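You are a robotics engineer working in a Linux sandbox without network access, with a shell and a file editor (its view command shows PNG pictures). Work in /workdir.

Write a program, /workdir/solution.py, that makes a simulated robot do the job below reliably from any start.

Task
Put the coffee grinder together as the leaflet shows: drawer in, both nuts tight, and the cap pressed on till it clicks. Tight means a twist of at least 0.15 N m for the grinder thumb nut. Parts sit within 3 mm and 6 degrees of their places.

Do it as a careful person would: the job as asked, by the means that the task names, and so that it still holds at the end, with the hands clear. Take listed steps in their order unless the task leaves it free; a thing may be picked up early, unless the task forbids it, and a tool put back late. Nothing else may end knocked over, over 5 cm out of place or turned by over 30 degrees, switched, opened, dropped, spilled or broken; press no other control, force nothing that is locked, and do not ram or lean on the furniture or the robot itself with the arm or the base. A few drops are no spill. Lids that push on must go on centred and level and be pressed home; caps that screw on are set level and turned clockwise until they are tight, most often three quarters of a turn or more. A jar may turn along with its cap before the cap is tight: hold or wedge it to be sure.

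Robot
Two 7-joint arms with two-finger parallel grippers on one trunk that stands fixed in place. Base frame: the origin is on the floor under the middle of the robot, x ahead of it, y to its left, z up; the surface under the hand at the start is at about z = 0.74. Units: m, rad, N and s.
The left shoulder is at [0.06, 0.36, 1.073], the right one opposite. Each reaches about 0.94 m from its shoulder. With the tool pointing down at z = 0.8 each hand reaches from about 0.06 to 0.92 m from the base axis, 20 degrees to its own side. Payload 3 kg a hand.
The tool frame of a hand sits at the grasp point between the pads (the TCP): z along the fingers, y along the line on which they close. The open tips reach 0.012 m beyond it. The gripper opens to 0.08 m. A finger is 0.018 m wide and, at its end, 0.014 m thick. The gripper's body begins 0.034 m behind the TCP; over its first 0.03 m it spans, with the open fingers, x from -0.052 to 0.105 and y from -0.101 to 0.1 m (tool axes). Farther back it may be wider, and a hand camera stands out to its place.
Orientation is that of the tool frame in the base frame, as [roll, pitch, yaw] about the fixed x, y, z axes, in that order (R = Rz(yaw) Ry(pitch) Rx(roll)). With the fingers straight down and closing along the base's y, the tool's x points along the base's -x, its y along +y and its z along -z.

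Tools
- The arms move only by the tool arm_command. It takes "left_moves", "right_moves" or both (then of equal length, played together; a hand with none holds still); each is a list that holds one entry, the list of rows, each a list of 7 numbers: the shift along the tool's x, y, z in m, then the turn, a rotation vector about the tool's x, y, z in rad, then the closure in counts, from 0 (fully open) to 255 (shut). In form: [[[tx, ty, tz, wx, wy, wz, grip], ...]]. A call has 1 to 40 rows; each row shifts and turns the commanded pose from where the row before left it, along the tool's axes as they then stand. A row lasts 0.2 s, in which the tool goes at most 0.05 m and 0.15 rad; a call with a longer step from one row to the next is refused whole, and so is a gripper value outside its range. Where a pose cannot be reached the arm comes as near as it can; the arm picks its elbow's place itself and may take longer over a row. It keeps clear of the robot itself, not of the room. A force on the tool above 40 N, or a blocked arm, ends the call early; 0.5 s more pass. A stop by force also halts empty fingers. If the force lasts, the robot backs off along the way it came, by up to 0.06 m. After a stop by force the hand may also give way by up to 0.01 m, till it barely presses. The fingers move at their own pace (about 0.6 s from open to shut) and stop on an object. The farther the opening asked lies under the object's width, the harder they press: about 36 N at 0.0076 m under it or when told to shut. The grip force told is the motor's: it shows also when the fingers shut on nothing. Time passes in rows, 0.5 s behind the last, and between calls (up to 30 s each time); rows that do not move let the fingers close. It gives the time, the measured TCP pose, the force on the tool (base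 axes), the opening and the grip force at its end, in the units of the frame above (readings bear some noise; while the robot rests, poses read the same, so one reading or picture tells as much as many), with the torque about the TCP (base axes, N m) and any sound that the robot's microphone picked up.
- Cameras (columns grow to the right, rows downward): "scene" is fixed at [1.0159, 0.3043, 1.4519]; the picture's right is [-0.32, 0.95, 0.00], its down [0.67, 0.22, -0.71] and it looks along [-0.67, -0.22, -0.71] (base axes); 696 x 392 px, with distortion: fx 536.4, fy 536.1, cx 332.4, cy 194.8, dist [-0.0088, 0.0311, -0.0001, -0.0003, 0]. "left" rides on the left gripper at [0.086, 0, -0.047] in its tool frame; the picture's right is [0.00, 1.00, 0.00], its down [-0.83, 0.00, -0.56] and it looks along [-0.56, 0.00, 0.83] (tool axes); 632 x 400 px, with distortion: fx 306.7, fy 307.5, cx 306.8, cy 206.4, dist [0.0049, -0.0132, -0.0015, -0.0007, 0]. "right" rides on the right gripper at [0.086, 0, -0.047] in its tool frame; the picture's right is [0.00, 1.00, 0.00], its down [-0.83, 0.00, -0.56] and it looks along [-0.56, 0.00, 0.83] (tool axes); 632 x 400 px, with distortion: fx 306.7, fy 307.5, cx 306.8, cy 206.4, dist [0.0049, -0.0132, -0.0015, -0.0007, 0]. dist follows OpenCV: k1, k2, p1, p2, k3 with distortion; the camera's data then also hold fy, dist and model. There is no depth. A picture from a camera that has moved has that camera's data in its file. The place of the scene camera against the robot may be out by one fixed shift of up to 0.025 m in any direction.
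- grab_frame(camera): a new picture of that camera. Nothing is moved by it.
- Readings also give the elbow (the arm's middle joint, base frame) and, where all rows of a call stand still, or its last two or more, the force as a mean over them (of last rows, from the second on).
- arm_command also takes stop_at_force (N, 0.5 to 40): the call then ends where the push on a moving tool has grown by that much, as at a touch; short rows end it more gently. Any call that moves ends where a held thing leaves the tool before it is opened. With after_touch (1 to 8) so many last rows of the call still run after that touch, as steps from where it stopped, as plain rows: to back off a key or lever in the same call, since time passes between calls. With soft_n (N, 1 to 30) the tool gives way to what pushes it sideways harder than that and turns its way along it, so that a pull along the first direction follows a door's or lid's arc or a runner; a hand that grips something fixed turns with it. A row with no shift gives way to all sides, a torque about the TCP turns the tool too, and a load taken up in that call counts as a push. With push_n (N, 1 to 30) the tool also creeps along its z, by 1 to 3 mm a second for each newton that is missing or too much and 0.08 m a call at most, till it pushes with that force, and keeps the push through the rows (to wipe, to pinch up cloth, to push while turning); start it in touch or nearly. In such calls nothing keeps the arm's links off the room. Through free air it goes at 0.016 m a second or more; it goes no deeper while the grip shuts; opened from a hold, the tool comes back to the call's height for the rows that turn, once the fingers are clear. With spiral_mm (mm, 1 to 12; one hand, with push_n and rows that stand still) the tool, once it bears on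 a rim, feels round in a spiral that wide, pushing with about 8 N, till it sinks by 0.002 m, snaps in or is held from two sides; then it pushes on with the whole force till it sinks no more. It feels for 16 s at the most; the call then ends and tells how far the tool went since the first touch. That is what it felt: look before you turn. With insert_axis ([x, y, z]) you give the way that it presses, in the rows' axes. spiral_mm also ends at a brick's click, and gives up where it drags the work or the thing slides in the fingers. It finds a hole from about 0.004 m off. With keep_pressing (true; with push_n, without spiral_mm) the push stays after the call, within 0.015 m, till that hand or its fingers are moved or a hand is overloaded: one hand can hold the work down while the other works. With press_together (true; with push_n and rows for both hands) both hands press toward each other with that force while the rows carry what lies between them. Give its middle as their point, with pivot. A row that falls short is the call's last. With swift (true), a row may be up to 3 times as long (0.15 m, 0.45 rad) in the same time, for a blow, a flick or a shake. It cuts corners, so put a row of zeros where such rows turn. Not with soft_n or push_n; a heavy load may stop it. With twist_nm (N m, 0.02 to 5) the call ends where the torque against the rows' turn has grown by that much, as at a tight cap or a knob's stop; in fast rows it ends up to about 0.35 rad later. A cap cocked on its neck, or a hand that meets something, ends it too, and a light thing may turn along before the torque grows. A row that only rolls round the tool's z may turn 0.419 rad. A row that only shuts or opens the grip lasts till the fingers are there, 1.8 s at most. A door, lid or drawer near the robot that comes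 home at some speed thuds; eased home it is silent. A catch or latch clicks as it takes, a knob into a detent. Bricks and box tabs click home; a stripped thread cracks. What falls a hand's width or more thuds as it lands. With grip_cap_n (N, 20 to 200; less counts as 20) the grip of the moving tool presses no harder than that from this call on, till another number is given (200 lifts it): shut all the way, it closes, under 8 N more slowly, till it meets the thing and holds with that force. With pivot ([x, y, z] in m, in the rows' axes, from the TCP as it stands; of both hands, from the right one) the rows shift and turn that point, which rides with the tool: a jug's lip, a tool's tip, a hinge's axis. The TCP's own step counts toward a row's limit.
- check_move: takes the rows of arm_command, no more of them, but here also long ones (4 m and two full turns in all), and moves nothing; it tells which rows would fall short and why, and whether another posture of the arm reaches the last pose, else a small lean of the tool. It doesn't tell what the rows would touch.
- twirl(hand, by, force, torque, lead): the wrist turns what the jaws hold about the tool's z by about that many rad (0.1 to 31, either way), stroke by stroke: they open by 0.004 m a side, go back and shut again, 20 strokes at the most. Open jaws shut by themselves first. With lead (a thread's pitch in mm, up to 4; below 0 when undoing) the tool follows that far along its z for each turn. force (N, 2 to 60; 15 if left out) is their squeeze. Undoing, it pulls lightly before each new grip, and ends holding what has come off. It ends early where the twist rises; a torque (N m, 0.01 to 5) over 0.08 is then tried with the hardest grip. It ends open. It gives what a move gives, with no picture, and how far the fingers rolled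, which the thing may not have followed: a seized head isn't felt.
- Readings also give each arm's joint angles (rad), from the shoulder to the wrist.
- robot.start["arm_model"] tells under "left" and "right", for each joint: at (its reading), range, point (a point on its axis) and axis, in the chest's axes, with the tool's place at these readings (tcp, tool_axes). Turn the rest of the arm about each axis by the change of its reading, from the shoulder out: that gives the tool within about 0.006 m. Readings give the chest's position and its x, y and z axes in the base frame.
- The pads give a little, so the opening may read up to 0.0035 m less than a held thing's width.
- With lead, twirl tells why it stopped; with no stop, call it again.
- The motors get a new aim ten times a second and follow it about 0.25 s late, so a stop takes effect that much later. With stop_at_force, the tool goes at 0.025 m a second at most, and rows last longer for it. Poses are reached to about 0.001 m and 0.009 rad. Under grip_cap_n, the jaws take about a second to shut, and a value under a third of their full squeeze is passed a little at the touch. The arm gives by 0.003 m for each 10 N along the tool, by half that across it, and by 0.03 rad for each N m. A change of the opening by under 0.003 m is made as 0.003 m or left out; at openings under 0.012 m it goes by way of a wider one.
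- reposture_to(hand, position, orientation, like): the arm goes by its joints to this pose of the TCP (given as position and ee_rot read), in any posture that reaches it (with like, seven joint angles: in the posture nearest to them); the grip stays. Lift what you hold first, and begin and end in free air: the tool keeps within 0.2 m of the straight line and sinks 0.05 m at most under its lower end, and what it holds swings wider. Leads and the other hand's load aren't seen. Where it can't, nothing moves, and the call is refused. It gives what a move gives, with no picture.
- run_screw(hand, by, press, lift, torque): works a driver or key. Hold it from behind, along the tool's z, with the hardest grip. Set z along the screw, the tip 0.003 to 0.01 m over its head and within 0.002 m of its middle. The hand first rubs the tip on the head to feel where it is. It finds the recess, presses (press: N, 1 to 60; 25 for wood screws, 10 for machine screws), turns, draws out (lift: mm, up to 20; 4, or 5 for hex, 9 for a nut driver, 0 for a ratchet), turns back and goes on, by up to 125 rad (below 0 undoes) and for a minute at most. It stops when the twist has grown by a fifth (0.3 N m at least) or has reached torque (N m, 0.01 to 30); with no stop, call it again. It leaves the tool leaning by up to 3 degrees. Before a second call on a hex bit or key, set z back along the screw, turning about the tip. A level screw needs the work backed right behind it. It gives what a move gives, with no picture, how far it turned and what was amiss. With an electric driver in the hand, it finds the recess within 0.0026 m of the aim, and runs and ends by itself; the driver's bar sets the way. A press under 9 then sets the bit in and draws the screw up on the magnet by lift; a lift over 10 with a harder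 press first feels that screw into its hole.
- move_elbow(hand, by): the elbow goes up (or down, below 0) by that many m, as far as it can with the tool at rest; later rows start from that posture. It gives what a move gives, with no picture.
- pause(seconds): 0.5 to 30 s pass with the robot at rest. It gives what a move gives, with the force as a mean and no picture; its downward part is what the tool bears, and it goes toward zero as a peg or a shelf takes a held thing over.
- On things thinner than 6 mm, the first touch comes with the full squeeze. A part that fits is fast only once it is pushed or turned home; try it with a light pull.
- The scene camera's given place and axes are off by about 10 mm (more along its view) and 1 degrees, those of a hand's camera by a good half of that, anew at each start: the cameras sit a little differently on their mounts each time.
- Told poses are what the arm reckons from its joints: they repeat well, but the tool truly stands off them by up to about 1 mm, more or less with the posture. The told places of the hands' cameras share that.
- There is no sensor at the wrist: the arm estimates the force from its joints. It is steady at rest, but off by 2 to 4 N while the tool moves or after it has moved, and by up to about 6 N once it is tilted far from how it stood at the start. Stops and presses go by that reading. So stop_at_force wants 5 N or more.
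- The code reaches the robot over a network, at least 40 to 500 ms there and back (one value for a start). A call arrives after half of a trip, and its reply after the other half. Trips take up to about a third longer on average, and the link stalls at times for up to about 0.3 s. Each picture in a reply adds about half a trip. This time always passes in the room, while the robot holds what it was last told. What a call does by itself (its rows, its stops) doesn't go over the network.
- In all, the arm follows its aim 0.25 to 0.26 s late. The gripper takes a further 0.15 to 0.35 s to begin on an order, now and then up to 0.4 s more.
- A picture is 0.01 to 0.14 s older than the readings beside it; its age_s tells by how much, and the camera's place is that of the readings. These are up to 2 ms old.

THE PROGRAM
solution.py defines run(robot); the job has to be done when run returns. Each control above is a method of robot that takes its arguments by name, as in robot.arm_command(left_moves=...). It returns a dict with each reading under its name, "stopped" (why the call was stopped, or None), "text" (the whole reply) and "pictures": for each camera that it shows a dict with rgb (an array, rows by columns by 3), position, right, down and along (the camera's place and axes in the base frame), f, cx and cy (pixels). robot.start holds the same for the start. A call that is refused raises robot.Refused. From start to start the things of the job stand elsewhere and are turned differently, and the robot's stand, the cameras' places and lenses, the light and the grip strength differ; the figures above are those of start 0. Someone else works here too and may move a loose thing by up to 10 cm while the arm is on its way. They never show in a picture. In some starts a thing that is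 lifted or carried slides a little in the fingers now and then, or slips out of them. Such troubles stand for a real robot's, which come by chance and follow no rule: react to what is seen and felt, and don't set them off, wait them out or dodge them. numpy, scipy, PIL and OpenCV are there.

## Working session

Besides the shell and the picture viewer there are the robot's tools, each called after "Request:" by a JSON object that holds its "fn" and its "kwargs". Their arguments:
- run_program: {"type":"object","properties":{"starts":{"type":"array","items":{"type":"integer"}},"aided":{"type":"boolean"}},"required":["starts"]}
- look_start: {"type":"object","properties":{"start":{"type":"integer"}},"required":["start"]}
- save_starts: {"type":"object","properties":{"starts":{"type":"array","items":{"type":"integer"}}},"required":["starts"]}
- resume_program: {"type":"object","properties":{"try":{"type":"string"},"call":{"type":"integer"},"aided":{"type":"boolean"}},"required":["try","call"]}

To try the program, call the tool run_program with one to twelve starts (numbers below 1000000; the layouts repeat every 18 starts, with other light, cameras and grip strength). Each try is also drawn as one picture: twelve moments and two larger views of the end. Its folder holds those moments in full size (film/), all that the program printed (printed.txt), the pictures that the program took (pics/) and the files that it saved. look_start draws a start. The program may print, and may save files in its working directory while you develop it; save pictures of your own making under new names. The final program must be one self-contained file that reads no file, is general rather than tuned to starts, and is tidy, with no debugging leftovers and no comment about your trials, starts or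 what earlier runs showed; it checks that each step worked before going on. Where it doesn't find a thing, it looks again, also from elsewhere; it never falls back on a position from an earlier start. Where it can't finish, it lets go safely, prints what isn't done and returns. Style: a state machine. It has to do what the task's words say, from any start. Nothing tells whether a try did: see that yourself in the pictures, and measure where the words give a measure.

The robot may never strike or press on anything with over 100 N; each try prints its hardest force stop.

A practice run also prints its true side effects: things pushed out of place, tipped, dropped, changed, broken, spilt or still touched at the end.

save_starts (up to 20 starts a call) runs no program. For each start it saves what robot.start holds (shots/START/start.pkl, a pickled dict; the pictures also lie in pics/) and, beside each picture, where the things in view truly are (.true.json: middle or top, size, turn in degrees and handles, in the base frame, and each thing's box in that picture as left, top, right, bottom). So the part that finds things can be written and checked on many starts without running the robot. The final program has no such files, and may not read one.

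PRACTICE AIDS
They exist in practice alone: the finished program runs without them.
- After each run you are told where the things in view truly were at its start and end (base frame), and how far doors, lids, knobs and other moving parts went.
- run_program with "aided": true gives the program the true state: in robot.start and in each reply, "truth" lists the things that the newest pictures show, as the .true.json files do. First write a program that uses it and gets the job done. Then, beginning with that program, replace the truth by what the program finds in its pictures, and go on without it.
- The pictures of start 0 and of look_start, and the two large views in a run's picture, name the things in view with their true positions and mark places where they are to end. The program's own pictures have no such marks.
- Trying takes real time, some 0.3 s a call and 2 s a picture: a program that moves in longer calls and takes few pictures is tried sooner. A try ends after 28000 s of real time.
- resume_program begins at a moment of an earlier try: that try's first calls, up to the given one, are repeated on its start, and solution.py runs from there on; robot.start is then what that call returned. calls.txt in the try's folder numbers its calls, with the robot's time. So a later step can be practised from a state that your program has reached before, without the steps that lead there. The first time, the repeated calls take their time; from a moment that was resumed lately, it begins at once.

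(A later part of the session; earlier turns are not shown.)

```bash
cd /workdir; cat src/b_views.py src/c_sight.py
```

```text
# ---------------------------------------------------------------------------------------------
# Pictures and the calibration of the hand cameras
# ---------------------------------------------------------------------------------------------

TABLE = 0.74
WORK_AREA = (0.18, 0.96), (-0.46, 0.40)


@dataclass(eq=False)
class Eye:
    """What is learnt about one hand camera."""
    correction: np.ndarray = field(default_factory=lambda: np.eye(4))
    white: np.ndarray = field(default_factory=lambda: np.full(3, 110.0))
    seats: list = field(default_factory=list)

    @property
    def seat(self):
        """The camera's told pose in the tool frame, averaged over the pictures so far."""
        seats = np.array(self.seats)
        return pose_of(seats[:, :3, 3].mean(0),
                       Rotation.from_matrix(seats[:, :3, :3]).mean().as_rotvec())


class View:
    """One picture, with the camera's pose and the fingers that stand in it."""

    def __init__(self, eye, picture, tool, gap):
        axes = np.array([picture['right'], picture['down'], picture['along']], float).T
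        self.told = pose_of(picture['position'], Rotation.from_matrix(axes).as_rotvec())
        self.eye = eye
        eye.seats.append(inverse(tool) @ self.told)
        self.tool = self.told @ inverse(eye.seat)
        self.foreground = [Body(Shape(finger_boxes(gap, 1.5), 0), self.tool)]
        self.focal = np.array([picture['f'], picture.get('fy', picture['f'])], float)
        self.centre = np.array([picture['cx'], picture['cy']], float)
        self.distortion = np.array(picture.get('dist', np.zeros(5)), float)
        self.rgb = np.ascontiguousarray(picture['rgb'])
        self.image = cv2.GaussianBlur(self.rgb.astype(np.float32), (0, 0), 0.6)
        self.size = np.array(self.rgb.shape[1::-1])
        self.features = None

    @property
    def pose(self):
        return self.told @ self.eye.correction

    def project(self, points):
        """Pixels of points in the base frame; far outside the picture for those out of sight."""
        local = place(inverse(self.pose), points)
        flat = local[..., :2] / np.maximum(local[..., 2:], 1e-6)
        flat[np.abs(flat).max(-1) > 1.6] = 1.6
        x, y = flat[..., 0], flat[..., 1]
        k1, k2, p1, p2, k3 = self.distortion
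        r = x * x + y * y
        gain = 1 + r * (k1 + r * (k2 + r * k3))
        bent = np.stack([x * gain + 2 * p1 * x * y + p2 * (r + 2 * x * x),
                         y * gain + 2 * p2 * x * y + p1 * (r + 2 * y * y)], -1)
        return bent * self.focal + self.centre

    def rays(self, pixels):
        """Unit rays through these pixels, in the camera's axes."""
        flat = (np.reshape(pixels, (-1, 1, 2)) - self.centre) / self.focal
        flat = cv2.undistortPoints(flat, np.eye(3), self.distortion)[:, 0]
        return unit(np.c_[flat, np.ones(len(flat))])

    def holds(self, pixels, border=3):
        return ((pixels >= border) & (pixels < self.size - 1 - border)).all(-1)

    def sees(self, points, scenery):
        """Which points are in the picture and hidden by nothing."""
        seen = self.holds(self.project(points))
        for body in (*self.foreground, *scenery):
            if seen.any():
                seen[seen] = ~body.hides(points[seen], self.pose[:3, 3])
        return seen

    def pixel_size(self, point):
        return norm(point - self.pose[:3, 3]) / self.focal[0]

    def colours(self, points):
        """Colours at these points, as shares of the table's colour."""
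        return sample(self.image, self.project(points)[:, None])[:, 0] / self.eye.white

    def keypoints(self):
        if self.features is None:
            grey = cv2.cvtColor(self.rgb, cv2.COLOR_RGB2GRAY)
            grey = np.clip(grey * (120.0 / grey.mean()), 0, 255).astype(np.uint8)
            sift = cv2.SIFT_create(2000, contrastThreshold=0.015, enable_precise_upscale=True)
            keys, descriptors = sift.detectAndCompute(grey, None)
            pixels = np.array([key.pt for key in keys])
            self.features = (self.rays(pixels), descriptors) if len(keys) > 1 else ([], None)
        return self.features


def sample(image, pixels, mode=cv2.INTER_LINEAR):
    return cv2.remap(image, pixels.astype(np.float32), None, mode, borderMode=cv2.BORDER_REPLICATE)


def matched_rays(first, second):
    (rays_a, descriptors_a), (rays_b, descriptors_b) = first.keypoints(), second.keypoints()
    if not len(rays_a) or not len(rays_b):
        return np.zeros((0, 3)), np.zeros((0, 3))
    good = [best for best, other in cv2.BFMatcher().knnMatch(descriptors_a, descriptors_b, k=2)
            if best.distance < 0.75 * other.distance]
    return rays_a[[m.queryIdx for m in good]], rays_b[[m.trainIdx for m in good]]


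def triangulate(first, second, rays_a, rays_b):
    """Where matched rays meet, and by how many pixels they miss each other."""
    pose_a, pose_b = first.pose, second.pose
    a, b = rays_a @ pose_a[:3, :3].T, rays_b @ pose_b[:3, :3].T
    base = pose_b[:3, 3] - pose_a[:3, 3]
    across_a, across_b = np.cross(unit(base), a), np.cross(unit(base), b)
    miss = (across_a * b).sum(1) / np.hypot(norm(across_a), norm(across_b))
    cosine = (a * b).sum(1)
    depth = (a @ base - cosine * (b @ base)) / np.maximum(1 - cosine ** 2, 1e-9)
    return pose_a[:3, 3] + a * depth[:, None], miss * first.focal[0], depth


def calibrate(views):
    """Corrects the cameras' mounts so that matched features agree; returns these as points."""
    pairs = []
    for first, second in itertools.combinations(views, 2):
        if norm(first.told[:3, 3] - second.told[:3, 3]) > 0.06:
            a, b = matched_rays(first, second)
            points, miss, depth = triangulate(first, second, a, b)
            keep = (abs(miss) < 20) & (depth > 0.13) & (points[:, 2] > TABLE - 0.15)
            if keep.sum() >= 5:
                pairs.append((first, second, a[keep], b[keep]))
    if len(pairs) < 3:
        raise Trouble('the pictures share too few features to calibrate the cameras')
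    eyes = list(dict.fromkeys(view.eye for view in views))
    doubt = np.tile([7 * MM] * 3 + [0.012] * 3, len(eyes))

    def misses(values):
        for eye, value in zip(eyes, (values * doubt).reshape(-1, 6)):
            eye.correction = pose_of(value[:3], value[3:])
        return np.concatenate([triangulate(*pair)[1] for pair in pairs] + [0.3 * values])

    values = np.zeros(len(doubt))
    for scale in (5, 2, 0.5):
        values = least_squares(misses, values, loss='cauchy', f_scale=scale).x
    misses(values)
    met = [triangulate(*pair) for pair in pairs]
    return np.vstack([points[abs(miss) < 1] for points, miss, _ in met])


def table_grid(step):
    return grid(*[np.arange(low, high, step) for low, high in WORK_AREA], [TABLE])[:, :, 0]


def balance_white(views, scenery):
    """Takes each camera's measure of colour from the grey table top."""
    points = table_grid(0.012).reshape(-1, 3)
    for eye in {view.eye for view in views}:
        colours = np.vstack([view.colours(points)[view.sees(points, scenery)]
                             for view in views if view.eye is eye]) * eye.white
        greyish = (colours.max(1) < 1.45 * colours.min(1)) & (colours.min(1) > 20)
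        if greyish.sum() > 100:
            eye.white = np.median(colours[greyish], 0)


# ---------------------------------------------------------------------------------------------
# Fitting shapes to pictures
# ---------------------------------------------------------------------------------------------

PAINTS = ('green', 'red', 'brass', 'wood', 'dark', 'grey')


def ramp(value, zero, one):
    return np.clip((value - zero) / (one - zero), 0, 1)


def paint_shares(colours):
    """How well colours, given as shares of the table's, agree with each of PAINTS (0 to 1)."""
    colours = colours + 0.04
    light = colours.mean(-1)
    red, blue = np.log(colours[..., 0] / colours[..., 1]), np.log(colours[..., 2] / colours[..., 1])
    redness = ramp(red + blue, 0.2, 0.5)
    return np.stack([
        ramp(red, -0.04, -0.18), redness, ramp(blue, -0.3, -0.6),
        ramp(red - blue, 0.22, 0.45) * (1 - redness), ramp(light, 0.55, 0.3),
        ramp(abs(red - 0.03) + abs(blue), 0.45, 0.25) * ramp(light, 0.25, 0.45)], -1)


def facing_points(shape, eye, step):
    """Painted points of a shape that an eye far off (in the shape's frame) sees, and their paints."""
    along = unit(shape.middle - eye)
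    first = unit(np.cross(along, [0.6, 0.8, 0.01]))
    ticks = spread(-shape.radius, shape.radius, step)
    aims = shape.middle + grid(ticks, ticks).reshape(-1, 2) @ [first, np.cross(along, first)]
    rays = unit(aims - eye)
    reach, solid = shape.hit(np.tile(eye, (len(rays), 1)), rays)
    paints = np.array([PAINTS.index(s.paint) if s.paint else -1 for s in shape.solids])[solid]
    keep = np.isfinite(reach) & (paints >= 0)
    return eye + rays[keep] * reach[keep, None], paints[keep]


def seen_edges(body, view, scenery):
    """The body's edge points that the view sees (in the body's frame), their pixels and normals."""
    local, tangents = body.shape.edges(place(inverse(body.pose), view.pose[:3, 3]))
    points = place(body.pose, local)
    seen = view.sees(points, {body, *scenery})
    pixels = view.project(points[seen])
    run = view.project(place(body.pose, local[seen] + 1e-4 * tangents[seen])) - pixels
    return local[seen], pixels, unit(run[:, ::-1] * [-1, 1])


def seek_edges(view, pixels, normals, reach):
    """Offset in pixels, along each normal, of the likeliest edge, and that edge's contrast."""
    steps = np.arange(-reach - 1, reach + 1.01, 0.5)
    line = pixels[:, None] + steps[None, :, None] * normals[:, None]
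    aside = (normals[:, ::-1] * [-1.5, 1.5])[:, None]
    profile = sum(sample(view.image, line + k * aside, cv2.INTER_CUBIC) for k in (-1, 0, 1)) / 3
    rise = norm(profile[:, 2:] - profile[:, :-2])
    peaks = (rise[:, 1:-1] >= rise[:, 2:]) & (rise[:, 1:-1] > rise[:, :-2])
    merit = peaks * rise[:, 1:-1] * np.exp(-0.5 * (steps[2:-2] / reach) ** 2)
    rows, best = np.arange(len(pixels)), merit.argmax(1) + 1
    before, peak, after = rise[rows, best - 1], rise[rows, best], rise[rows, best + 1]
    offset = steps[best + 1] + 0.25 * (before - after) / np.minimum(before - 2 * peak + after, -1e-6)
    light = profile[rows, best + 1].mean(1) + 0.22 * view.eye.white.mean()
    return offset, np.where(merit.max(1) > 0, peak / light, 0)


def edge_matches(body, view, scenery, reach):
    """Edge points of the body with the pixels where they show, sought within reach (m)."""
    local, pixels, normals = seen_edges(body, view, scenery)
    if len(local) < 6:
        return None
    span = max(1.5, reach / view.pixel_size(body.middle))
    offset, contrast = seek_edges(view, pixels, normals, span)
    return local, pixels + offset[:, None] * normals, normals, ramp(contrast, 0.03, 0.15), span


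def leeway(shift, turn):
    """How far a pose may be off, along (mm) and about (degrees) three axes."""
    return np.r_[np.multiply(shift, MM), np.radians(turn)] + 1e-6


FLAT = leeway((30, 30, 0.6), (0.02, 0.02, 30))
MOUNT = leeway((2, 2, 2), (0.3, 0.3, 0.3))
POSTURE = leeway((0.25, 0.25, 0.25), (0.04, 0.04, 0.04))


def refine(bodies, views, scenery, doubt=FLAT, reaches=(2.5, 1.5, 1.0), frame=None, mounts=False):
    """Moves the bodies till their edges lie on those in the views.

    doubt is the leeway of their poses, in the given frame or else in a level one at each body's
    origin. With mounts, the cameras' mounts are corrected as well, and each view may be off by
    as much as the arm's reckoning is.
    """
    axes = np.eye(3) if frame is None else frame[:3, :3]
    pivots = {body: (body.pose if frame is None else frame)[:3, 3].copy() for body in bodies}
    eyes = list(dict.fromkeys(view.eye for view in views)) if mounts else []
    unknowns = [*bodies, *eyes, *(views if mounts else ())]
    slots = {thing: 6 * i + np.arange(6) for i, thing in enumerate(unknowns)}
    doubts = np.concatenate([doubt] * len(bodies) + [MOUNT] * len(eyes) + [POSTURE] * len(views))
    stiffness = doubts[:6 * len(unknowns)] ** -2
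    total = np.zeros(len(stiffness))
    for reach in reaches:
        pairs = [(body, view, edge_matches(body, view, scenery, reach * MM))
                 for body in bodies for view in views]
        for _ in range(4):
            system, pull = np.diag(stiffness), -stiffness * total
            for body, view, matches in pairs:
                if matches is None:
                    continue
                local, targets, normals, weights, span = matches
                points = place(body.pose, local)
                pixels = view.project(points)
                slope = np.stack([((view.project(points + 1e-5 * axis) - pixels) * normals).sum(1)
                                  for axis in np.eye(3)], 1) / 1e-5
                miss = ((pixels - targets) * normals).sum(1)
                rows = np.c_[slope @ axes, np.cross(points - pivots[body], slope) @ axes]
                columns = slots[body]
                if mounts:
                    camera = view.pose
                    swing = np.cross(points - camera[:3, 3], slope)
                    moved = -np.c_[slope @ camera[:3, :3], swing @ camera[:3, :3]]
                    miss = miss + moved @ total[slots[view]]
                    rows, columns = np.c_[rows, moved, moved], np.r_[columns, slots[view.eye], slots[view]]
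                weights = weights / (1 + (miss / (0.3 * span)) ** 2)
                system[np.ix_(columns, columns)] += (rows.T * weights) @ rows
                pull[columns] -= (rows.T * weights) @ miss
            step = np.linalg.solve(system, pull)
            total += step
            for body in bodies:
                shift, turn = step[slots[body]].reshape(2, 3) @ axes.T
                body.pose = pose_of(pivots[body] + shift, turn) @ pose_of(-pivots[body]) @ body.pose
                pivots[body] += shift
            for eye in eyes:
                eye.correction = eye.correction @ pose_of(*step[slots[eye]].reshape(2, 3))


def agreement(body, views, scenery):
    """How well the views bear out the body's edges and its paints (0 to 1 each), and how many
    edge points they see."""
    edges, paints = [np.zeros(0)], {}
    for view in views:
        local, pixels, normals = seen_edges(body, view, scenery)
        if len(local) < 6:
            continue
        near = max(1.0, 0.5 * MM / view.pixel_size(body.middle))
        offset, contrast = seek_edges(view, pixels, normals, 2 * near)
        edges.append(ramp(contrast, 0.03, 0.09) * ramp(abs(offset), 1.3 * near, 0.7 * near))
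        eye = place(inverse(body.pose), view.pose[:3, 3])
        points, kinds = facing_points(body.shape, eye, body.shape.radius / 16)
        points = place(body.pose, points)
        seen = view.sees(points, set(scenery) - {body})
        if seen.any():
            shares = paint_shares(view.colours(points[seen]))
            for kind in set(kinds[seen]):
                paints.setdefault(kind, []).extend(shares[kinds[seen] == kind, kind])
    edges = np.concatenate(edges)
    if not len(edges):
        return 0.0, 0.0, 0
    weights = np.sqrt([len(shares) for shares in paints.values()])
    paint = weights @ [np.mean(shares) for shares in paints.values()] / weights.sum() if paints else 1.0
    return edges.mean(), paint, len(edges)


def overlap(shift, size):
    return slice(max(shift, 0), size + min(shift, 0))


class Sweep:
    """Maps of edges and paints at any height over a patch of the table, merged from some views."""

    CELL, LAYER = 1.5 * MM, 5 * MM

    def __init__(self, views, area, scenery=()):
        self.views = views
        self.points = grid(*[np.arange(low, high, self.CELL) for low, high in area], [0.0])[:, :, 0]
        self.scenery = scenery
        self.layers = {}

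    def layer(self, number):
        """Two maps of the edges' doubled direction, then one for each of PAINTS."""
        if number not in self.layers:
            points = self.points + (TABLE + number * self.LAYER) * UP
            size = points.shape[1::-1]
            sums, counts = 0, 0.35
            for view in self.views:
                coarse = points[::4, ::4]
                seen = view.sees(coarse.reshape(-1, 3), self.scenery).reshape(coarse.shape[:2])
                if not seen.any():
                    continue
                seen = cv2.resize(cv2.erode(seen.astype(np.float32), None), size)
                blur = 0.4 * self.CELL / view.pixel_size(coarse.reshape(-1, 3)).min()
                image = cv2.GaussianBlur(view.image, (0, 0), blur) / view.eye.white.astype(np.float32)
                colours = sample(image, view.project(points))
                shade = np.log(colours + 0.25)
                dx = cv2.Sobel(shade, cv2.CV_32F, 0, 1, scale=0.125)
                dy = cv2.Sobel(shade, cv2.CV_32F, 1, 0, scale=0.125)
                xx, yy, xy = (dx * dx).sum(2), (dy * dy).sum(2), (dx * dy).sum(2)
                edges = np.dstack([yy - xx, -2 * xy]) / (xx + yy + 0.07 ** 2)[..., None]
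                sums = sums + np.dstack([edges, paint_shares(colours)]) * seen[..., None]
                counts = counts + seen[..., None]
            merged = np.broadcast_to(sums / counts, points.shape[:2] + (2 + len(PAINTS),))
            self.layers[number] = np.ascontiguousarray(merged.transpose(2, 0, 1), np.float32)
        return self.layers[number]

    @staticmethod
    def stencil(body):
        """What the body shows from above: edge points with directions, and weighted paint points."""
        eye = body.middle + 0.4 * UP
        local_eye = place(inverse(body.pose), eye)
        points, tangents = body.shape.edges(local_eye)
        points, tangents = place(body.pose, points), tangents @ body.pose[:3, :3].T
        keep = np.flatnonzero(~body.hides(points, eye) & (abs(tangents[:, 2]) < 0.5))
        keep = keep[::1 + len(keep) // 90]
        inside, paints = facing_points(body.shape, local_eye, body.shape.radius / 9)
        inside = place(body.pose, inside)
        counts = np.bincount(paints)
        weights = counts[paints] ** -0.5 / np.sqrt(counts).sum()
        outside = inside[:, None] + 5 * MM * grid([-1, 1], [-1, 1], [0]).reshape(-1, 3)
        outside, around = outside.reshape(-1, 3), np.repeat(paints, 4)
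        free = np.flatnonzero((cKDTree(body.cloud[:, :2]).query(outside[:, :2])[0] > 3.5 * MM)
                              & (around != PAINTS.index('grey')))
        free = free[::1 + len(free) // 40]
        return (points[keep], np.arctan2(tangents[keep, 1], tangents[keep, 0]),
                np.r_[inside, outside[free]], np.r_[paints, around[free]],
                np.r_[weights, np.full(len(free), -0.5 / max(len(free), 1))])

    def best_poses(self, body, allowed, count, sectors=1):
        """The likeliest poses of a body that rests as this one does, but anywhere, at any yaw: at
        each of so many spots, the best one in each sector of yaws."""
        edges, directions, patches, paints, weights = self.stencil(body)
        centre = body.middle * [1, 1, 0]
        rows, columns = self.points.shape[:2]
        best, best_yaw = np.full((2, sectors, rows, columns), -1, np.float32)
        yaws = spread(0, body.shape.period, 2.5 * self.CELL / body.shape.radius)[:-1]
        for yaw, sector in zip(yaws, np.arange(len(yaws)) * sectors // len(yaws)):
            doubled = 2 * (directions + yaw)
            marks = [(edges, np.zeros(len(edges), int), np.cos(doubled) / len(edges)),
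                     (edges, np.ones(len(edges), int), np.sin(doubled) / len(edges)),
                     (patches, 2 + paints, 0.6 * weights)]
            score = np.zeros((rows, columns), np.float32)
            for points, channels, factors in marks:
                points = place(level(-TABLE * UP, yaw), points - centre)
                cells = np.rint(points / [self.CELL, self.CELL, self.LAYER]).astype(int)
                for (i, j, k), channel, factor in zip(cells, channels, factors.astype(np.float32)):
                    source = self.layer(k)[channel][overlap(i, rows), overlap(j, columns)]
                    score[overlap(-i, rows), overlap(-j, columns)] += factor * source
            best_yaw[sector, score > best[sector]] = yaw
            best[sector] = np.maximum(best[sector], score)
        best[:, ~allowed] = -1
        poses = []
        for _ in range(count):
            cell = np.unravel_index(best.argmax(), best.shape)
            spot = norm(self.points - self.points[cell[1:]]) < 12 * MM
            for scores, turns in zip(best[:, spot], best_yaw[:, spot]):
                if scores.max() > 0.15:
                    poses.append(level(self.points[spot][scores.argmax()], turns[scores.argmax()])
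                                 @ shifted(body.pose, -centre))
            best[:, spot] = -1
        return poses


def find_leaflet(landmarks, views):
    """The leaning leaflet as a body: its origin is at the middle of its foot, y toward the parts."""
    points = landmarks[(landmarks[:, 2] > TABLE + 0.01) & (landmarks[:, 2] < TABLE + 0.3)]
    random, on_sheet = np.random.default_rng(0), np.zeros(len(points), bool)
    for _ in range(1500 if len(points) > 20 else 0):
        a, b, c = points[random.choice(len(points), 3, replace=False)]
        normal = unit(np.cross(b - a, c - a))
        near = abs((points - a) @ normal) < 3 * MM
        if 0.3 < abs(normal[2]) < 0.8 and abs(normal[1]) > 0.5 and near.sum() > on_sheet.sum():
            on_sheet = near
    if on_sheet.sum() < 20:
        raise Trouble('the leaflet was not found')
    points = points[on_sheet]
    middle = points.mean(0)
    normal = np.linalg.svd(points - middle, full_matrices=False)[2][2]
    normal *= np.sign(normal[2])
    ahead = unit(normal * [1, 1, 0])
    foot = middle * [1, 1, 0] + TABLE * UP + ahead * (middle[2] - TABLE) * normal[2] / (normal @ ahead)
    pose = level(foot, np.arctan2(-ahead[0], ahead[1])) @ pose_of(turn=(np.arcsin(normal[2]), 0, 0))
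    sheet = Shape([Box(None, both(210), (-1, 0), (0, 306))], 2 * np.pi)
    along = place(inverse(pose), points)[:, 0]
    low, high = np.percentile(along, [99, 1]) + [-0.22, 0.22]
    choices = [Body(sheet, pose @ pose_of((x, 0, 0))) for x in spread(low, high, 1.5 * MM)]
    return max(choices, key=lambda body: agreement(body, views, ())[0])
```

```bash
cd /workdir; cat src/d_arm.py src/e_scene.py
```

```text
# ---------------------------------------------------------------------------------------------
# The arms
# ---------------------------------------------------------------------------------------------

FULL_GAP = 0.08
BERTH = 0.3         # m that a hand keeps from the other arm's shoulder, unless it is low down
FINGERS_DOWN = pose_of(turn=(0, np.pi, 0))


def tool_pose(position, heading=0.0, tilt=0.0):
    """Fingers down, turned about the vertical, then tilted so that the camera's side rises."""
    return level(position, heading) @ FINGERS_DOWN @ pose_of(turn=(0, tilt, 0))


def heading_of(tool):
    return np.arctan2(-tool[..., 0, 1], tool[..., 1, 1])


def straight(start, goal, step=0.045, turn_step=0.13):
    """Poses along the straight way from start (left out) to goal."""
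    turn = turn_of(inverse(start) @ goal)
    shift = goal[:3, 3] - start[:3, 3]
    count = int(np.ceil(max(norm(shift) / step, norm(turn) / turn_step, 1e-6)))
    return [shifted(start, share * shift) @ pose_of(turn=share * turn)
            for share in np.arange(1, count + 1) / count]


def steps_through(poses):
    """Steps, each short enough for one row, that lead from the first pose through the others."""
    stages = poses[:1]
    for pose in poses[1:]:
        stages += straight(stages[-1], pose, 0.049, 0.148)
    return [inverse(a) @ b for a, b in zip(stages, stages[1:])]


class Arm:
    """One arm: its kinematics, the pose last asked of it, its fingers and its camera."""

    def __init__(self, robot, name):
        self.robot, self.name = robot, name
        self.side = 1 if name == 'left' else -1
        self.reading = robot.start
        model = robot.start['arm_model'][name]
        chest = pose_of(robot.start['chest position'])
        chest[:3, :3] = np.transpose(robot.start['chest axes'])
        self.home, self.limits = np.array(model['at']), np.array(model['range'])
        self.pivots = place(chest, np.array(model['point']))
        self.axes = unit(np.array(model['axis']) @ chest[:3, :3].T)
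        self.twists = np.zeros((7, 4, 4))
        self.twists[:, :3, :3] = np.cross(np.eye(3), self.axes[:, None])
        self.twists[:, :3, 3] = np.cross(self.pivots, self.axes)
        self.home_tool = chest @ pose_of(
            model['tcp'], Rotation.from_matrix(np.transpose(model['tool_axes'])).as_rotvec())
        self.shoulder = self.pivots[0]
        self.neighbour = self.shoulder[:2] * [1, -1]
        self.shunned = []       # tool poses at which something went wrong
        self.eye = Eye()
        self.aim = self.tool
        self.closure = 0
        self.heard = ''

    def read(self, quantity):
        return np.array(self.reading[f'{self.name}_{quantity}'], float)

    @property
    def tool(self):
        turn = Rotation.from_euler('xyz', self.read('ee_rot')).as_rotvec()
        return pose_of(self.read('position'), turn)

    @property
    def gap(self):
        return float(self.read('finger_gap'))

    def forward(self, joints):
        """Tool poses, joint pivots and joint axes for rows of joint angles."""
        angles = (joints - self.home).T[..., None, None]
        twists = self.twists[:, None]
        links = np.eye(4) + np.sin(angles) * twists + (1 - np.cos(angles)) * (twists @ twists)
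        chain = np.stack(list(itertools.accumulate(links, np.matmul)), 1)
        pivots = (chain[..., :3, :3] @ self.pivots[..., None])[..., 0] + chain[..., :3, 3]
        axes = (chain[..., :3, :3] @ self.axes[..., None])[..., 0]
        return chain[:, -1] @ self.home_tool, pivots, axes

    def polar(self, tools):
        """Bearing and distance of the wrist from the shoulder, and the wrist's roll."""
        wrist = tools[..., :2, 3] - 0.2 * tools[..., :2, 2] - self.shoulder[:2]
        bearing = np.arctan2(wrist[..., 1], wrist[..., 0])
        middle = self.limits[6].mean()
        return bearing, norm(wrist), middle + wrap(self.side * (heading_of(tools) - bearing) - middle)

    def solve(self, tools):
        """Elbow-up joint angles for tool poses, and their room to the joints' limits."""
        bearing, _, roll = self.polar(tools)
        joints = np.tile([0, 0, 0, 2.0, 0, 1.1, 0], (len(tools), 1))
        joints[:, 0], joints[:, 6] = -self.side * bearing, roll
        for _ in range(22):
            reached, pivots, axes = self.forward(joints)
            turn = Rotation.from_matrix(tools[:, :3, :3] @ reached[:, :3, :3].transpose(0, 2, 1))
            error = np.c_[tools[:, :3, 3] - reached[:, :3, 3], 0.3 * turn.as_rotvec()]
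            if norm(error).max() < 0.5 * MM:
                break
            slopes = np.dstack([np.cross(axes, reached[:, None, :3, 3] - pivots), 0.3 * axes])
            step = error * np.minimum(1, 0.06 / np.maximum(norm(error), 1e-9))[:, None]
            square = slopes.transpose(0, 2, 1) @ slopes + 2e-4 * np.eye(6)
            joints += (slopes @ np.linalg.solve(square, step[..., None]))[..., 0]
        room = np.minimum(joints - self.limits[:, 0], self.limits[:, 1] - joints).min(1)
        room = np.minimum(room, joints[:, 3] - 0.6)
        return joints, np.where(norm(error) < MM, room, -1)

    def porches(self, tools):
        """The tool poses; those beside the other arm's base are drawn up and away from it."""
        ahead, aside = (tools[:, :2, 3] - self.neighbour).T
        cramped = np.hypot(ahead, aside) < BERTH
        tools = tools.copy()
        tools[cramped, 1, 3] = self.neighbour[1] + self.side * np.sqrt(BERTH**2 - ahead[cramped]**2)
        tools[cramped, 2, 3] = np.maximum(tools[cramped, 2, 3], TABLE + 0.22)
        return tools

    def swing(self, start, goal):
        """Poses from start to goal on an arc about the shoulder, rolling the way the wrist can."""
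        ends = np.array([start, goal])
        bearing, distance, roll = self.polar(ends)
        headings = bearing + self.side * roll
        leans = [level((0, 0, 0), -heading) @ end for heading, end in zip(headings, ends)]
        lean = turn_of(inverse(leans[0]) @ leans[1])
        length = norm(goal[:3, 3] - start[:3, 3]) + 0.2 * norm(lean) + 0.05 * abs(np.diff(bearing)[0])
        turning = np.hypot(np.diff(headings)[0], norm(lean))
        poses = []
        for share in spread(0, 1, 1 / max(length / 0.04, turning / 0.13, 1))[1:]:
            mix = np.array([1 - share, share])
            pose = level((0, 0, 0), mix @ headings) @ leans[0] @ pose_of(turn=share * lean)
            out = mix @ distance * np.array([np.cos(mix @ bearing), np.sin(mix @ bearing)])
            pose[:3, 3] = [*(self.shoulder[:2] + out + 0.2 * pose[:2, 2]), mix @ ends[:, 2, 3]]
            poses.append(pose)
        return poses

    def call(self, control, **options):
        """Works one of the robot's controls. Returns why it was stopped, or None."""
        try:
            self.reading = getattr(self.robot, control)(**options)
        except self.robot.Refused as refusal:
            raise Trouble(f'{control} was refused: {refusal}') from None
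        self.heard += str(self.reading.get('heard') or '')
        return self.reading['stopped']

    def command(self, steps, **options):
        rows = [[*map(float, s[:3, 3]), *map(float, turn_of(s)), self.closure] for s in steps]
        stopped = self.call('arm_command', **{self.name + '_moves': [rows]}, **options)
        self.aim = functools.reduce(np.matmul, steps, self.aim)
        return stopped

    def play(self, steps, **options):
        """Moves the tool by these steps, each in its own axes. Returns why it stopped, or None."""
        for first in range(0, len(steps), 40):
            stopped = self.command(steps[first:first + 40], **options)
            off = inverse(self.aim) @ self.tool
            if stopped:
                self.aim = self.tool
                return stopped
            if norm(off[:3, 3]) > 0.012 or norm(turn_of(off)) > 0.12:
                self.command(steps_through([self.aim, self.tool])[:40])     # takes the order back
                self.aim = self.tool
                return 'the arm fell short'
        return None

    def follow(self, poses, **options):
        """Takes the tool through these poses. Returns why it was stopped, or None."""
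        return self.play(steps_through([self.aim, *poses]), **options)

    def roll(self, angle, advance=0.0):
        """Sets the fingers as asked, then rolls the tool about its z while it advances along it."""
        count = int(abs(angle) / 0.4) + 1
        step = pose_of((0, 0, advance / count), (0, 0, angle / count))
        return self.play([np.eye(4)] + [step] * count)

    def raise_elbow(self):
        """Brings the elbow back on top if it has wandered aside, as the plans take it to be there."""
        _, (pivots,), _ = self.forward(self.read('joint angles')[None])
        aside = (pivots[3] - self.shoulder) @ unit(np.cross(UP, pivots[4] - self.shoulder))
        if abs(aside) > 0.035:
            with contextlib.suppress(Trouble):
                self.call('move_elbow', hand=self.name, by=0.15)
            note('elbow', round(aside, 3), self.read('joint angles'), (self.tool[:3, 3] - self.aim[:3, 3]) * 1e3, self.reading['t'])

    def square_shoulder(self):
        """Turns the shoulder to face ahead, which leaves the most room before it; the tool stays."""
        like = self.read('joint angles')
        like[[0, 2]] = 0, like[0] + like[2]
        with contextlib.suppress(Trouble):
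            self.call('reposture_to', hand=self.name, position=self.read('position').tolist(),
                      orientation=self.read('ee_rot').tolist(), like=like.tolist())
        note('squared', self.read('joint angles'))
        self.aim = self.tool

    def ask_gap(self, gap):
        """Sets the opening that the next move takes the fingers to."""
        self.closure = int(np.clip(round(255 * (1 - gap / FULL_GAP)), 0, 255))

    def set_gap(self, gap, **options):
        self.ask_gap(gap)
        self.follow([self.aim], **options)

    def look(self):
        """Takes a picture; later moves are reckoned from the pose that it tells."""
        picture = self.robot.grab_frame(camera=self.name)['pictures'][self.name]
        view = View(self.eye, picture, self.tool, self.gap)
        self.aim = view.tool
        return view


# ---------------------------------------------------------------------------------------------
# What is known of the table
# ---------------------------------------------------------------------------------------------

# The things in the order in which they are searched for, the most striking first.
THINGS = ('case', 'hopper', 'drawer', 'bridge', 'block', 'spindle', 'crank', 'ring', 'cap',
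          'spacer', 'nut 1', 'nut 2')
REST_HEIGHT, BLOCK_FLOOR = 12 * MM, 6 * MM
STANDING = leeway((30, 30, 0.15), (0.05, 0.05, 30))
ON_TABLE = leeway((30, 30, 0.05), (0.02, 0.02, 30))
LEANING = leeway((30, 30, 10), (15, 15, 30))
CONVINCING = 0.36       # the least merit at which a thing counts as seen
SURE = 0.62             # from this merit on, no better match is looked for


def merit(body, views, scenery):
    """How sure it is that the body is where its pose says (0 to 1)."""
    edges, paint, count = agreement(body, views, scenery)
    return edges * paint * min(1.0, count / 20)


def best_of(fits):
    return max(fits, key=lambda fit: fit[0])


def poses_beside(pose, distance):
    return [pose @ pose_of(side * distance * axis) for axis in np.eye(3)[:2] for side in (-1, 1)]


def area_round(body, reach):
    span = reach + body.shape.radius
    return [(centre - span, centre + span) for centre in body.middle[:2]]


class Relief:
    """The height of whatever stands on the table, on a grid."""

    CELL, CORNER, SIZE = 1.5 * MM, (0.05, -0.64), (680, 760)

    def __init__(self, heights):
        self.heights = heights
        self.widened = {}

    @classmethod
    def points(cls):
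        axes = [corner + cls.CELL * np.arange(size) for corner, size in zip(cls.CORNER, cls.SIZE)]
        return grid(*axes, [TABLE])[:, :, 0]

    @classmethod
    def cells(cls, points):
        return tuple(((points[..., i] - corner) / cls.CELL + 0.5).astype(np.int32).clip(0, size - 1)
                     for i, (corner, size) in enumerate(zip(cls.CORNER, cls.SIZE)))

    def plus(self, bodies):
        heights = self.heights.copy()
        for body in bodies:
            cloud = body.cloud
            np.maximum.at(heights, self.cells(cloud), cloud[:, 2].astype(np.float32))
        return Relief(heights)

    def under(self, points, margin):
        """The greatest height within the margin of each point."""
        if margin not in self.widened:
            self.widened[margin] = cv2.dilate(self.heights, disc(margin))
        rows, columns = self.cells(points)
        return self.widened[margin].take(rows * self.SIZE[1] + columns)


def disc(radius):
    return cv2.getStructuringElement(cv2.MORPH_ELLIPSE, (2 * round(radius / Relief.CELL) + 1,) * 2)


class Scene:
    """The things found so far, the parts already fitted, and the bare table between them."""

    def __init__(self, views):
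        self.leaflet = find_leaflet(calibrate(views), views)
        self.things = {}
        self.fitted = []
        self.strays = set()     # things that were dropped or missed, and may lie anyhow
        self.ground = None      # relief of the leaflet and of things that are no part of the job
        self.table = None       # where on the relief's grid the table top is
        balance_white(views, [self.leaflet])
        for _ in range(2):      # the things found serve to calibrate the cameras further
            self.take_stock(views)
            found = self.bodies('rest')
            refine(found, views, self.bodies(), ON_TABLE, (3, 2.5, 1.5, 1), mounts=True)

    @property
    def case(self):
        return self.things['case']

    def bodies(self, *left_out):
        return [body for name, body in self.things.items() if name not in left_out]

    def relief(self, *left_out):
        return self.ground.plus(self.bodies(*left_out))

    def behind_leaflet(self, points):
        """Points in a level frame at the leaflet's foot, with y counted backward."""
        foot = level(self.leaflet.position, yaw_of(self.leaflet.pose))
        return place(inverse(foot), points) * [1, -1, 1]

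    def riders(self, name):
        """The fitted parts that go wherever this thing goes."""
        return self.fitted if name == 'case' else []

    def take_stock(self, views):
        """Finds anew everything that is not fitted to the case."""
        sweep = Sweep(views, WORK_AREA, [self.leaflet])
        before, self.things = self.things, {}
        for name in sorted(THINGS, key=lambda name: name in self.strays and name != 'case'):
            if name in self.fitted:
                continue
            heights = (REST_HEIGHT, 0) if name == 'bridge' else (0,)
            if name in self.strays and 'case' in self.things:
                heights += (PLATE_TOP * MM,)
            last, score, body = before.get(name), 0, None
            if last is not None and name in self.strays:
                near = Sweep(views, area_round(last, 0.17), [self.leaflet])
                score, body = self.search(name, near, 4, heights, last)
            if score < 0.5:
                _, body = best_of([(score + 0.1 * bool(body), body),
                                   self.search(name, sweep, 6, heights, last)])
            if body is not None:
                self.things[name] = body
                for step in STEPS[:len(self.riders(name))]:
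                    shape = SHAPES[kind_of(step.name)]
                    self.things[step.name] = Body(shape, body.pose @ step.resting)
        bridge = self.things.get('bridge')
        if bridge is not None and abs(bridge.position[2] - TABLE - REST_HEIGHT) < 4 * MM:
            self.things['rest'] = Body(SHAPES['rest'], raised(bridge.pose, -REST_HEIGHT))
        elif 'rest' in before:
            self.things['rest'] = before['rest']
        self.map_table(views)

    def search(self, name, sweep, count, heights, last=None):
        """The merit and the body of the best match of a loose thing in the sweep, or 0 and None.
        last is the body as it was last known."""
        kind, fits = kind_of(name), [(0, None)]
        shapes = [SHAPES[kind], *[s for s in FALLEN if s.kind == kind and name in self.strays]]
        for shape in shapes:
            seen = assembly(len(self.fitted)) if name == 'case' else shape
            sectors = 1 + int(shape.period / 0.55) if isinstance(shape, Fallen) else 1
            poses = [pose for height in heights for pose in sweep.best_poses(
                Body(seen, level((TABLE + height) * UP)), self.vacant(name, sweep, height),
                1 if height > 0.05 else count, sectors)]
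            if shape is SHAPES['spindle'] and 'block' in self.things:
                poses.insert(0, raised(self.things['block'].pose, BLOCK_FLOOR))
            if name == 'case':      # its front and back look much alike
                poses = [pose @ level((0, 0, 0), turn) for pose in poses[:2] for turn in (0, np.pi)]
            if last is not None and last.shape is shape and last.position[2] < TABLE + 0.013:
                poses.insert(0, level(last.position, yaw_of(last.pose)))
            score, pose = self.weigh(name, seen, poses, sweep.views)
            if 0.25 < score < SURE:     # it may have settled on the wrong one of two parallel edges
                poses = poses_beside(pose, 4 * MM)
                score, pose = best_of([(score, pose), self.weigh(name, seen, poses, sweep.views)])
            fits.append((score, Body(shape, pose)))
            if score > 0.78:
                break
        if name in self.strays and best_of(fits)[0] < SURE:
            fits += [self.prop_up(name, body, sweep.views) for score, body in fits if score > 0.1]
        score, body = best_of(fits)
        return (score, body) if score > CONVINCING else (0, None)

    def prop_up(self, name, flat, views):
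        """The merit and the body of a thing if it leans on something, near a poor flat match."""
        others = self.bodies(name, *self.riders(name))
        props = cKDTree(np.vstack([body.cloud for body in (self.leaflet, *others)]))
        fits = [(0, None)]
        if name != 'case' and props.query(flat.cloud)[0].min() > 0.01:
            return fits[0]
        tilt = min(0.35, 0.016 / flat.shape.radius)
        for bearing in np.radians(np.arange(0, 360, 60)):
            turn = tilt * np.array([np.cos(bearing), np.sin(bearing), 0])
            body = Body(flat.shape, pose_of(flat.middle, turn) @ pose_of(-flat.middle) @ flat.pose)
            body.pose = raised(body.pose, TABLE - body.cloud[:, 2].min())
            refine([body], views, others, LEANING, (8, 6, 4, 2.5, 1.5, 1))
            score = merit(body, views, others)
            note('search', name, body, views, score)
            propped = name == 'case' or props.query(body.cloud)[0].min() < 3 * MM
            if propped and body.cloud[:, 2].min() > TABLE - 2 * MM:
                fits.append((score - 0.08, body))
        return best_of(fits)

    def vacant(self, name, sweep, height):
        """Where in the sweep the thing could be, at this height above the table."""
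        if height > 0.05 and 'case' in self.things:
            off = abs(place(inverse(self.case.pose), sweep.points)[..., :2])
            return (off.max(-1) < 0.062) & (norm(off) > 0.025)
        others = self.bodies(name, 'rest', *self.riders(name))
        taken = cKDTree(np.vstack([self.leaflet.position, *[b.cloud[::3] for b in others]])[:, :2])
        free = np.isinf(taken.query(sweep.points[..., :2], distance_upper_bound=5 * MM)[0])
        behind = self.behind_leaflet(sweep.points)
        return free & ((abs(behind[..., 0]) > 0.21) | (behind[..., 1] < 0))

    def weigh(self, name, shape, poses, views):
        """Fits the shape from each of these poses in turn; returns the best merit and its pose."""
        scenery, fits = [self.leaflet, *self.bodies(name, *self.riders(name))], [(0, None)]
        for pose in poses:
            body = Body(shape, pose)
            refine([body], views, scenery)
            taken = any(norm(other.middle - body.middle) < 7 * MM for other in scenery)
            score = 0 if taken else merit(body, views, scenery)
            note('search', name, body, views, score)
            fits.append((score, raised(body.pose, pose[2, 3] - body.position[2])))
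            if score > SURE and name != 'case':
                break
        return best_of(fits)

    def map_table(self, views):
        """Notes where the table top is, and what stands on it besides the job's things."""
        points = Relief.points()
        coarse = points[::3, ::3].reshape(-1, 3)
        scenery = [self.leaflet, *self.bodies()]
        bare, seen = np.zeros(len(coarse)), np.zeros(len(coarse))
        for view in views:
            sees = view.sees(coarse, scenery)
            if sees.any():
                colours = np.vstack([view.colours(p) for p in np.array_split(coarse[sees], 4)])
                greyish = colours.max(1) < 1.3 * colours.min(1)
                bare[sees] += greyish & (abs(colours.mean(1) - 0.85) < 0.55)
                seen += sees
        masks = np.uint8([bare > 0.5 * seen, (bare < 0.25 * seen) & (seen > 1)])
        bare, other = (cv2.resize(mask.reshape(len(points[::3]), -1), points.shape[1::-1])
                       for mask in masks)
        bare = cv2.morphologyEx(bare, cv2.MORPH_OPEN, disc(6 * MM))
        count, patches = cv2.connectedComponents(bare)
        largest = patches == 1 + np.bincount(patches.ravel(), minlength=2)[1:].argmax()
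        self.table = np.zeros(bare.shape, np.uint8)
        if count > 1:
            cv2.fillConvexPoly(self.table, cv2.convexHull(cv2.findNonZero(np.uint8(largest))), 1)
        flat = Relief(np.full(bare.shape, TABLE, np.float32))
        known = flat.plus(self.bodies()).under(points, 12 * MM) > TABLE + MM
        clutter = other & cv2.erode(self.table, disc(9 * MM)) & ~known
        clutter = cv2.morphologyEx(clutter, cv2.MORPH_OPEN, disc(3 * MM))
        behind = self.behind_leaflet(points)
        top = self.leaflet.cloud[:, 2].max() - TABLE
        slope = np.clip(behind[..., 1] * self.leaflet.pose[2, 2] / self.leaflet.pose[2, 1], 0, top)
        slope *= abs(behind[..., 0]) < np.where(behind[..., 1] < 0.16, 0.213, 0.35)
        self.ground = Relief((TABLE + np.maximum(slope, 0.025 * clutter)).astype(np.float32))

    def fit(self, name, views, pose, doubt, reaches):
        """Fits a thing to the views, beginning at this pose; returns its merit and its pose."""
        body, scenery = Body(self.things[name].shape, pose), self.bodies(name)
        refine([body], views, scenery, doubt, reaches)
        score = merit(body, views, scenery)
        note('fit', name, body, views, score)
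        return score, body.pose

    def find_near(self, name, views, reach):
        """Looks for a loose thing within reach of where it was; False if it isn't there."""
        known = self.things[name]
        score, pose = self.fit(name, views, known.settled, FLAT, (4, 2.5, 1.5, 1))
        if name in self.strays or score < 0.55 and name != 'spindle':
            sweep = Sweep(views, area_round(known, reach))
            other, body = self.search(name, sweep, 3, [known.cloud[:, 2].min() - TABLE])
            if other > score + 0.03:
                score, pose, known.shape = other, body.pose, body.shape
        if score > CONVINCING:
            self.move(name, pose)
        return score > CONVINCING

    def track(self, name, views):
        """Fits a standing thing to close views; False if they don't bear it out."""
        start, reaches = self.things[name].settled, (2.5, 1.5, 0.8)
        fits = [self.fit(name, views, start, STANDING, reaches)]
        for pose in poses_beside(start, 2.5 * MM) if fits[0][0] < 0.55 else ():
            score, pose = self.fit(name, views, pose, STANDING, reaches)
            fits.append((score - 0.05, pose))
        score, pose = best_of(fits)
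        if score > CONVINCING:
            self.move(name, pose)
        return score > CONVINCING

    def move(self, name, pose):
        change = pose @ inverse(self.things[name].pose)
        for part in [name, *self.riders(name)]:
            self.things[part].pose = change @ self.things[part].pose
```

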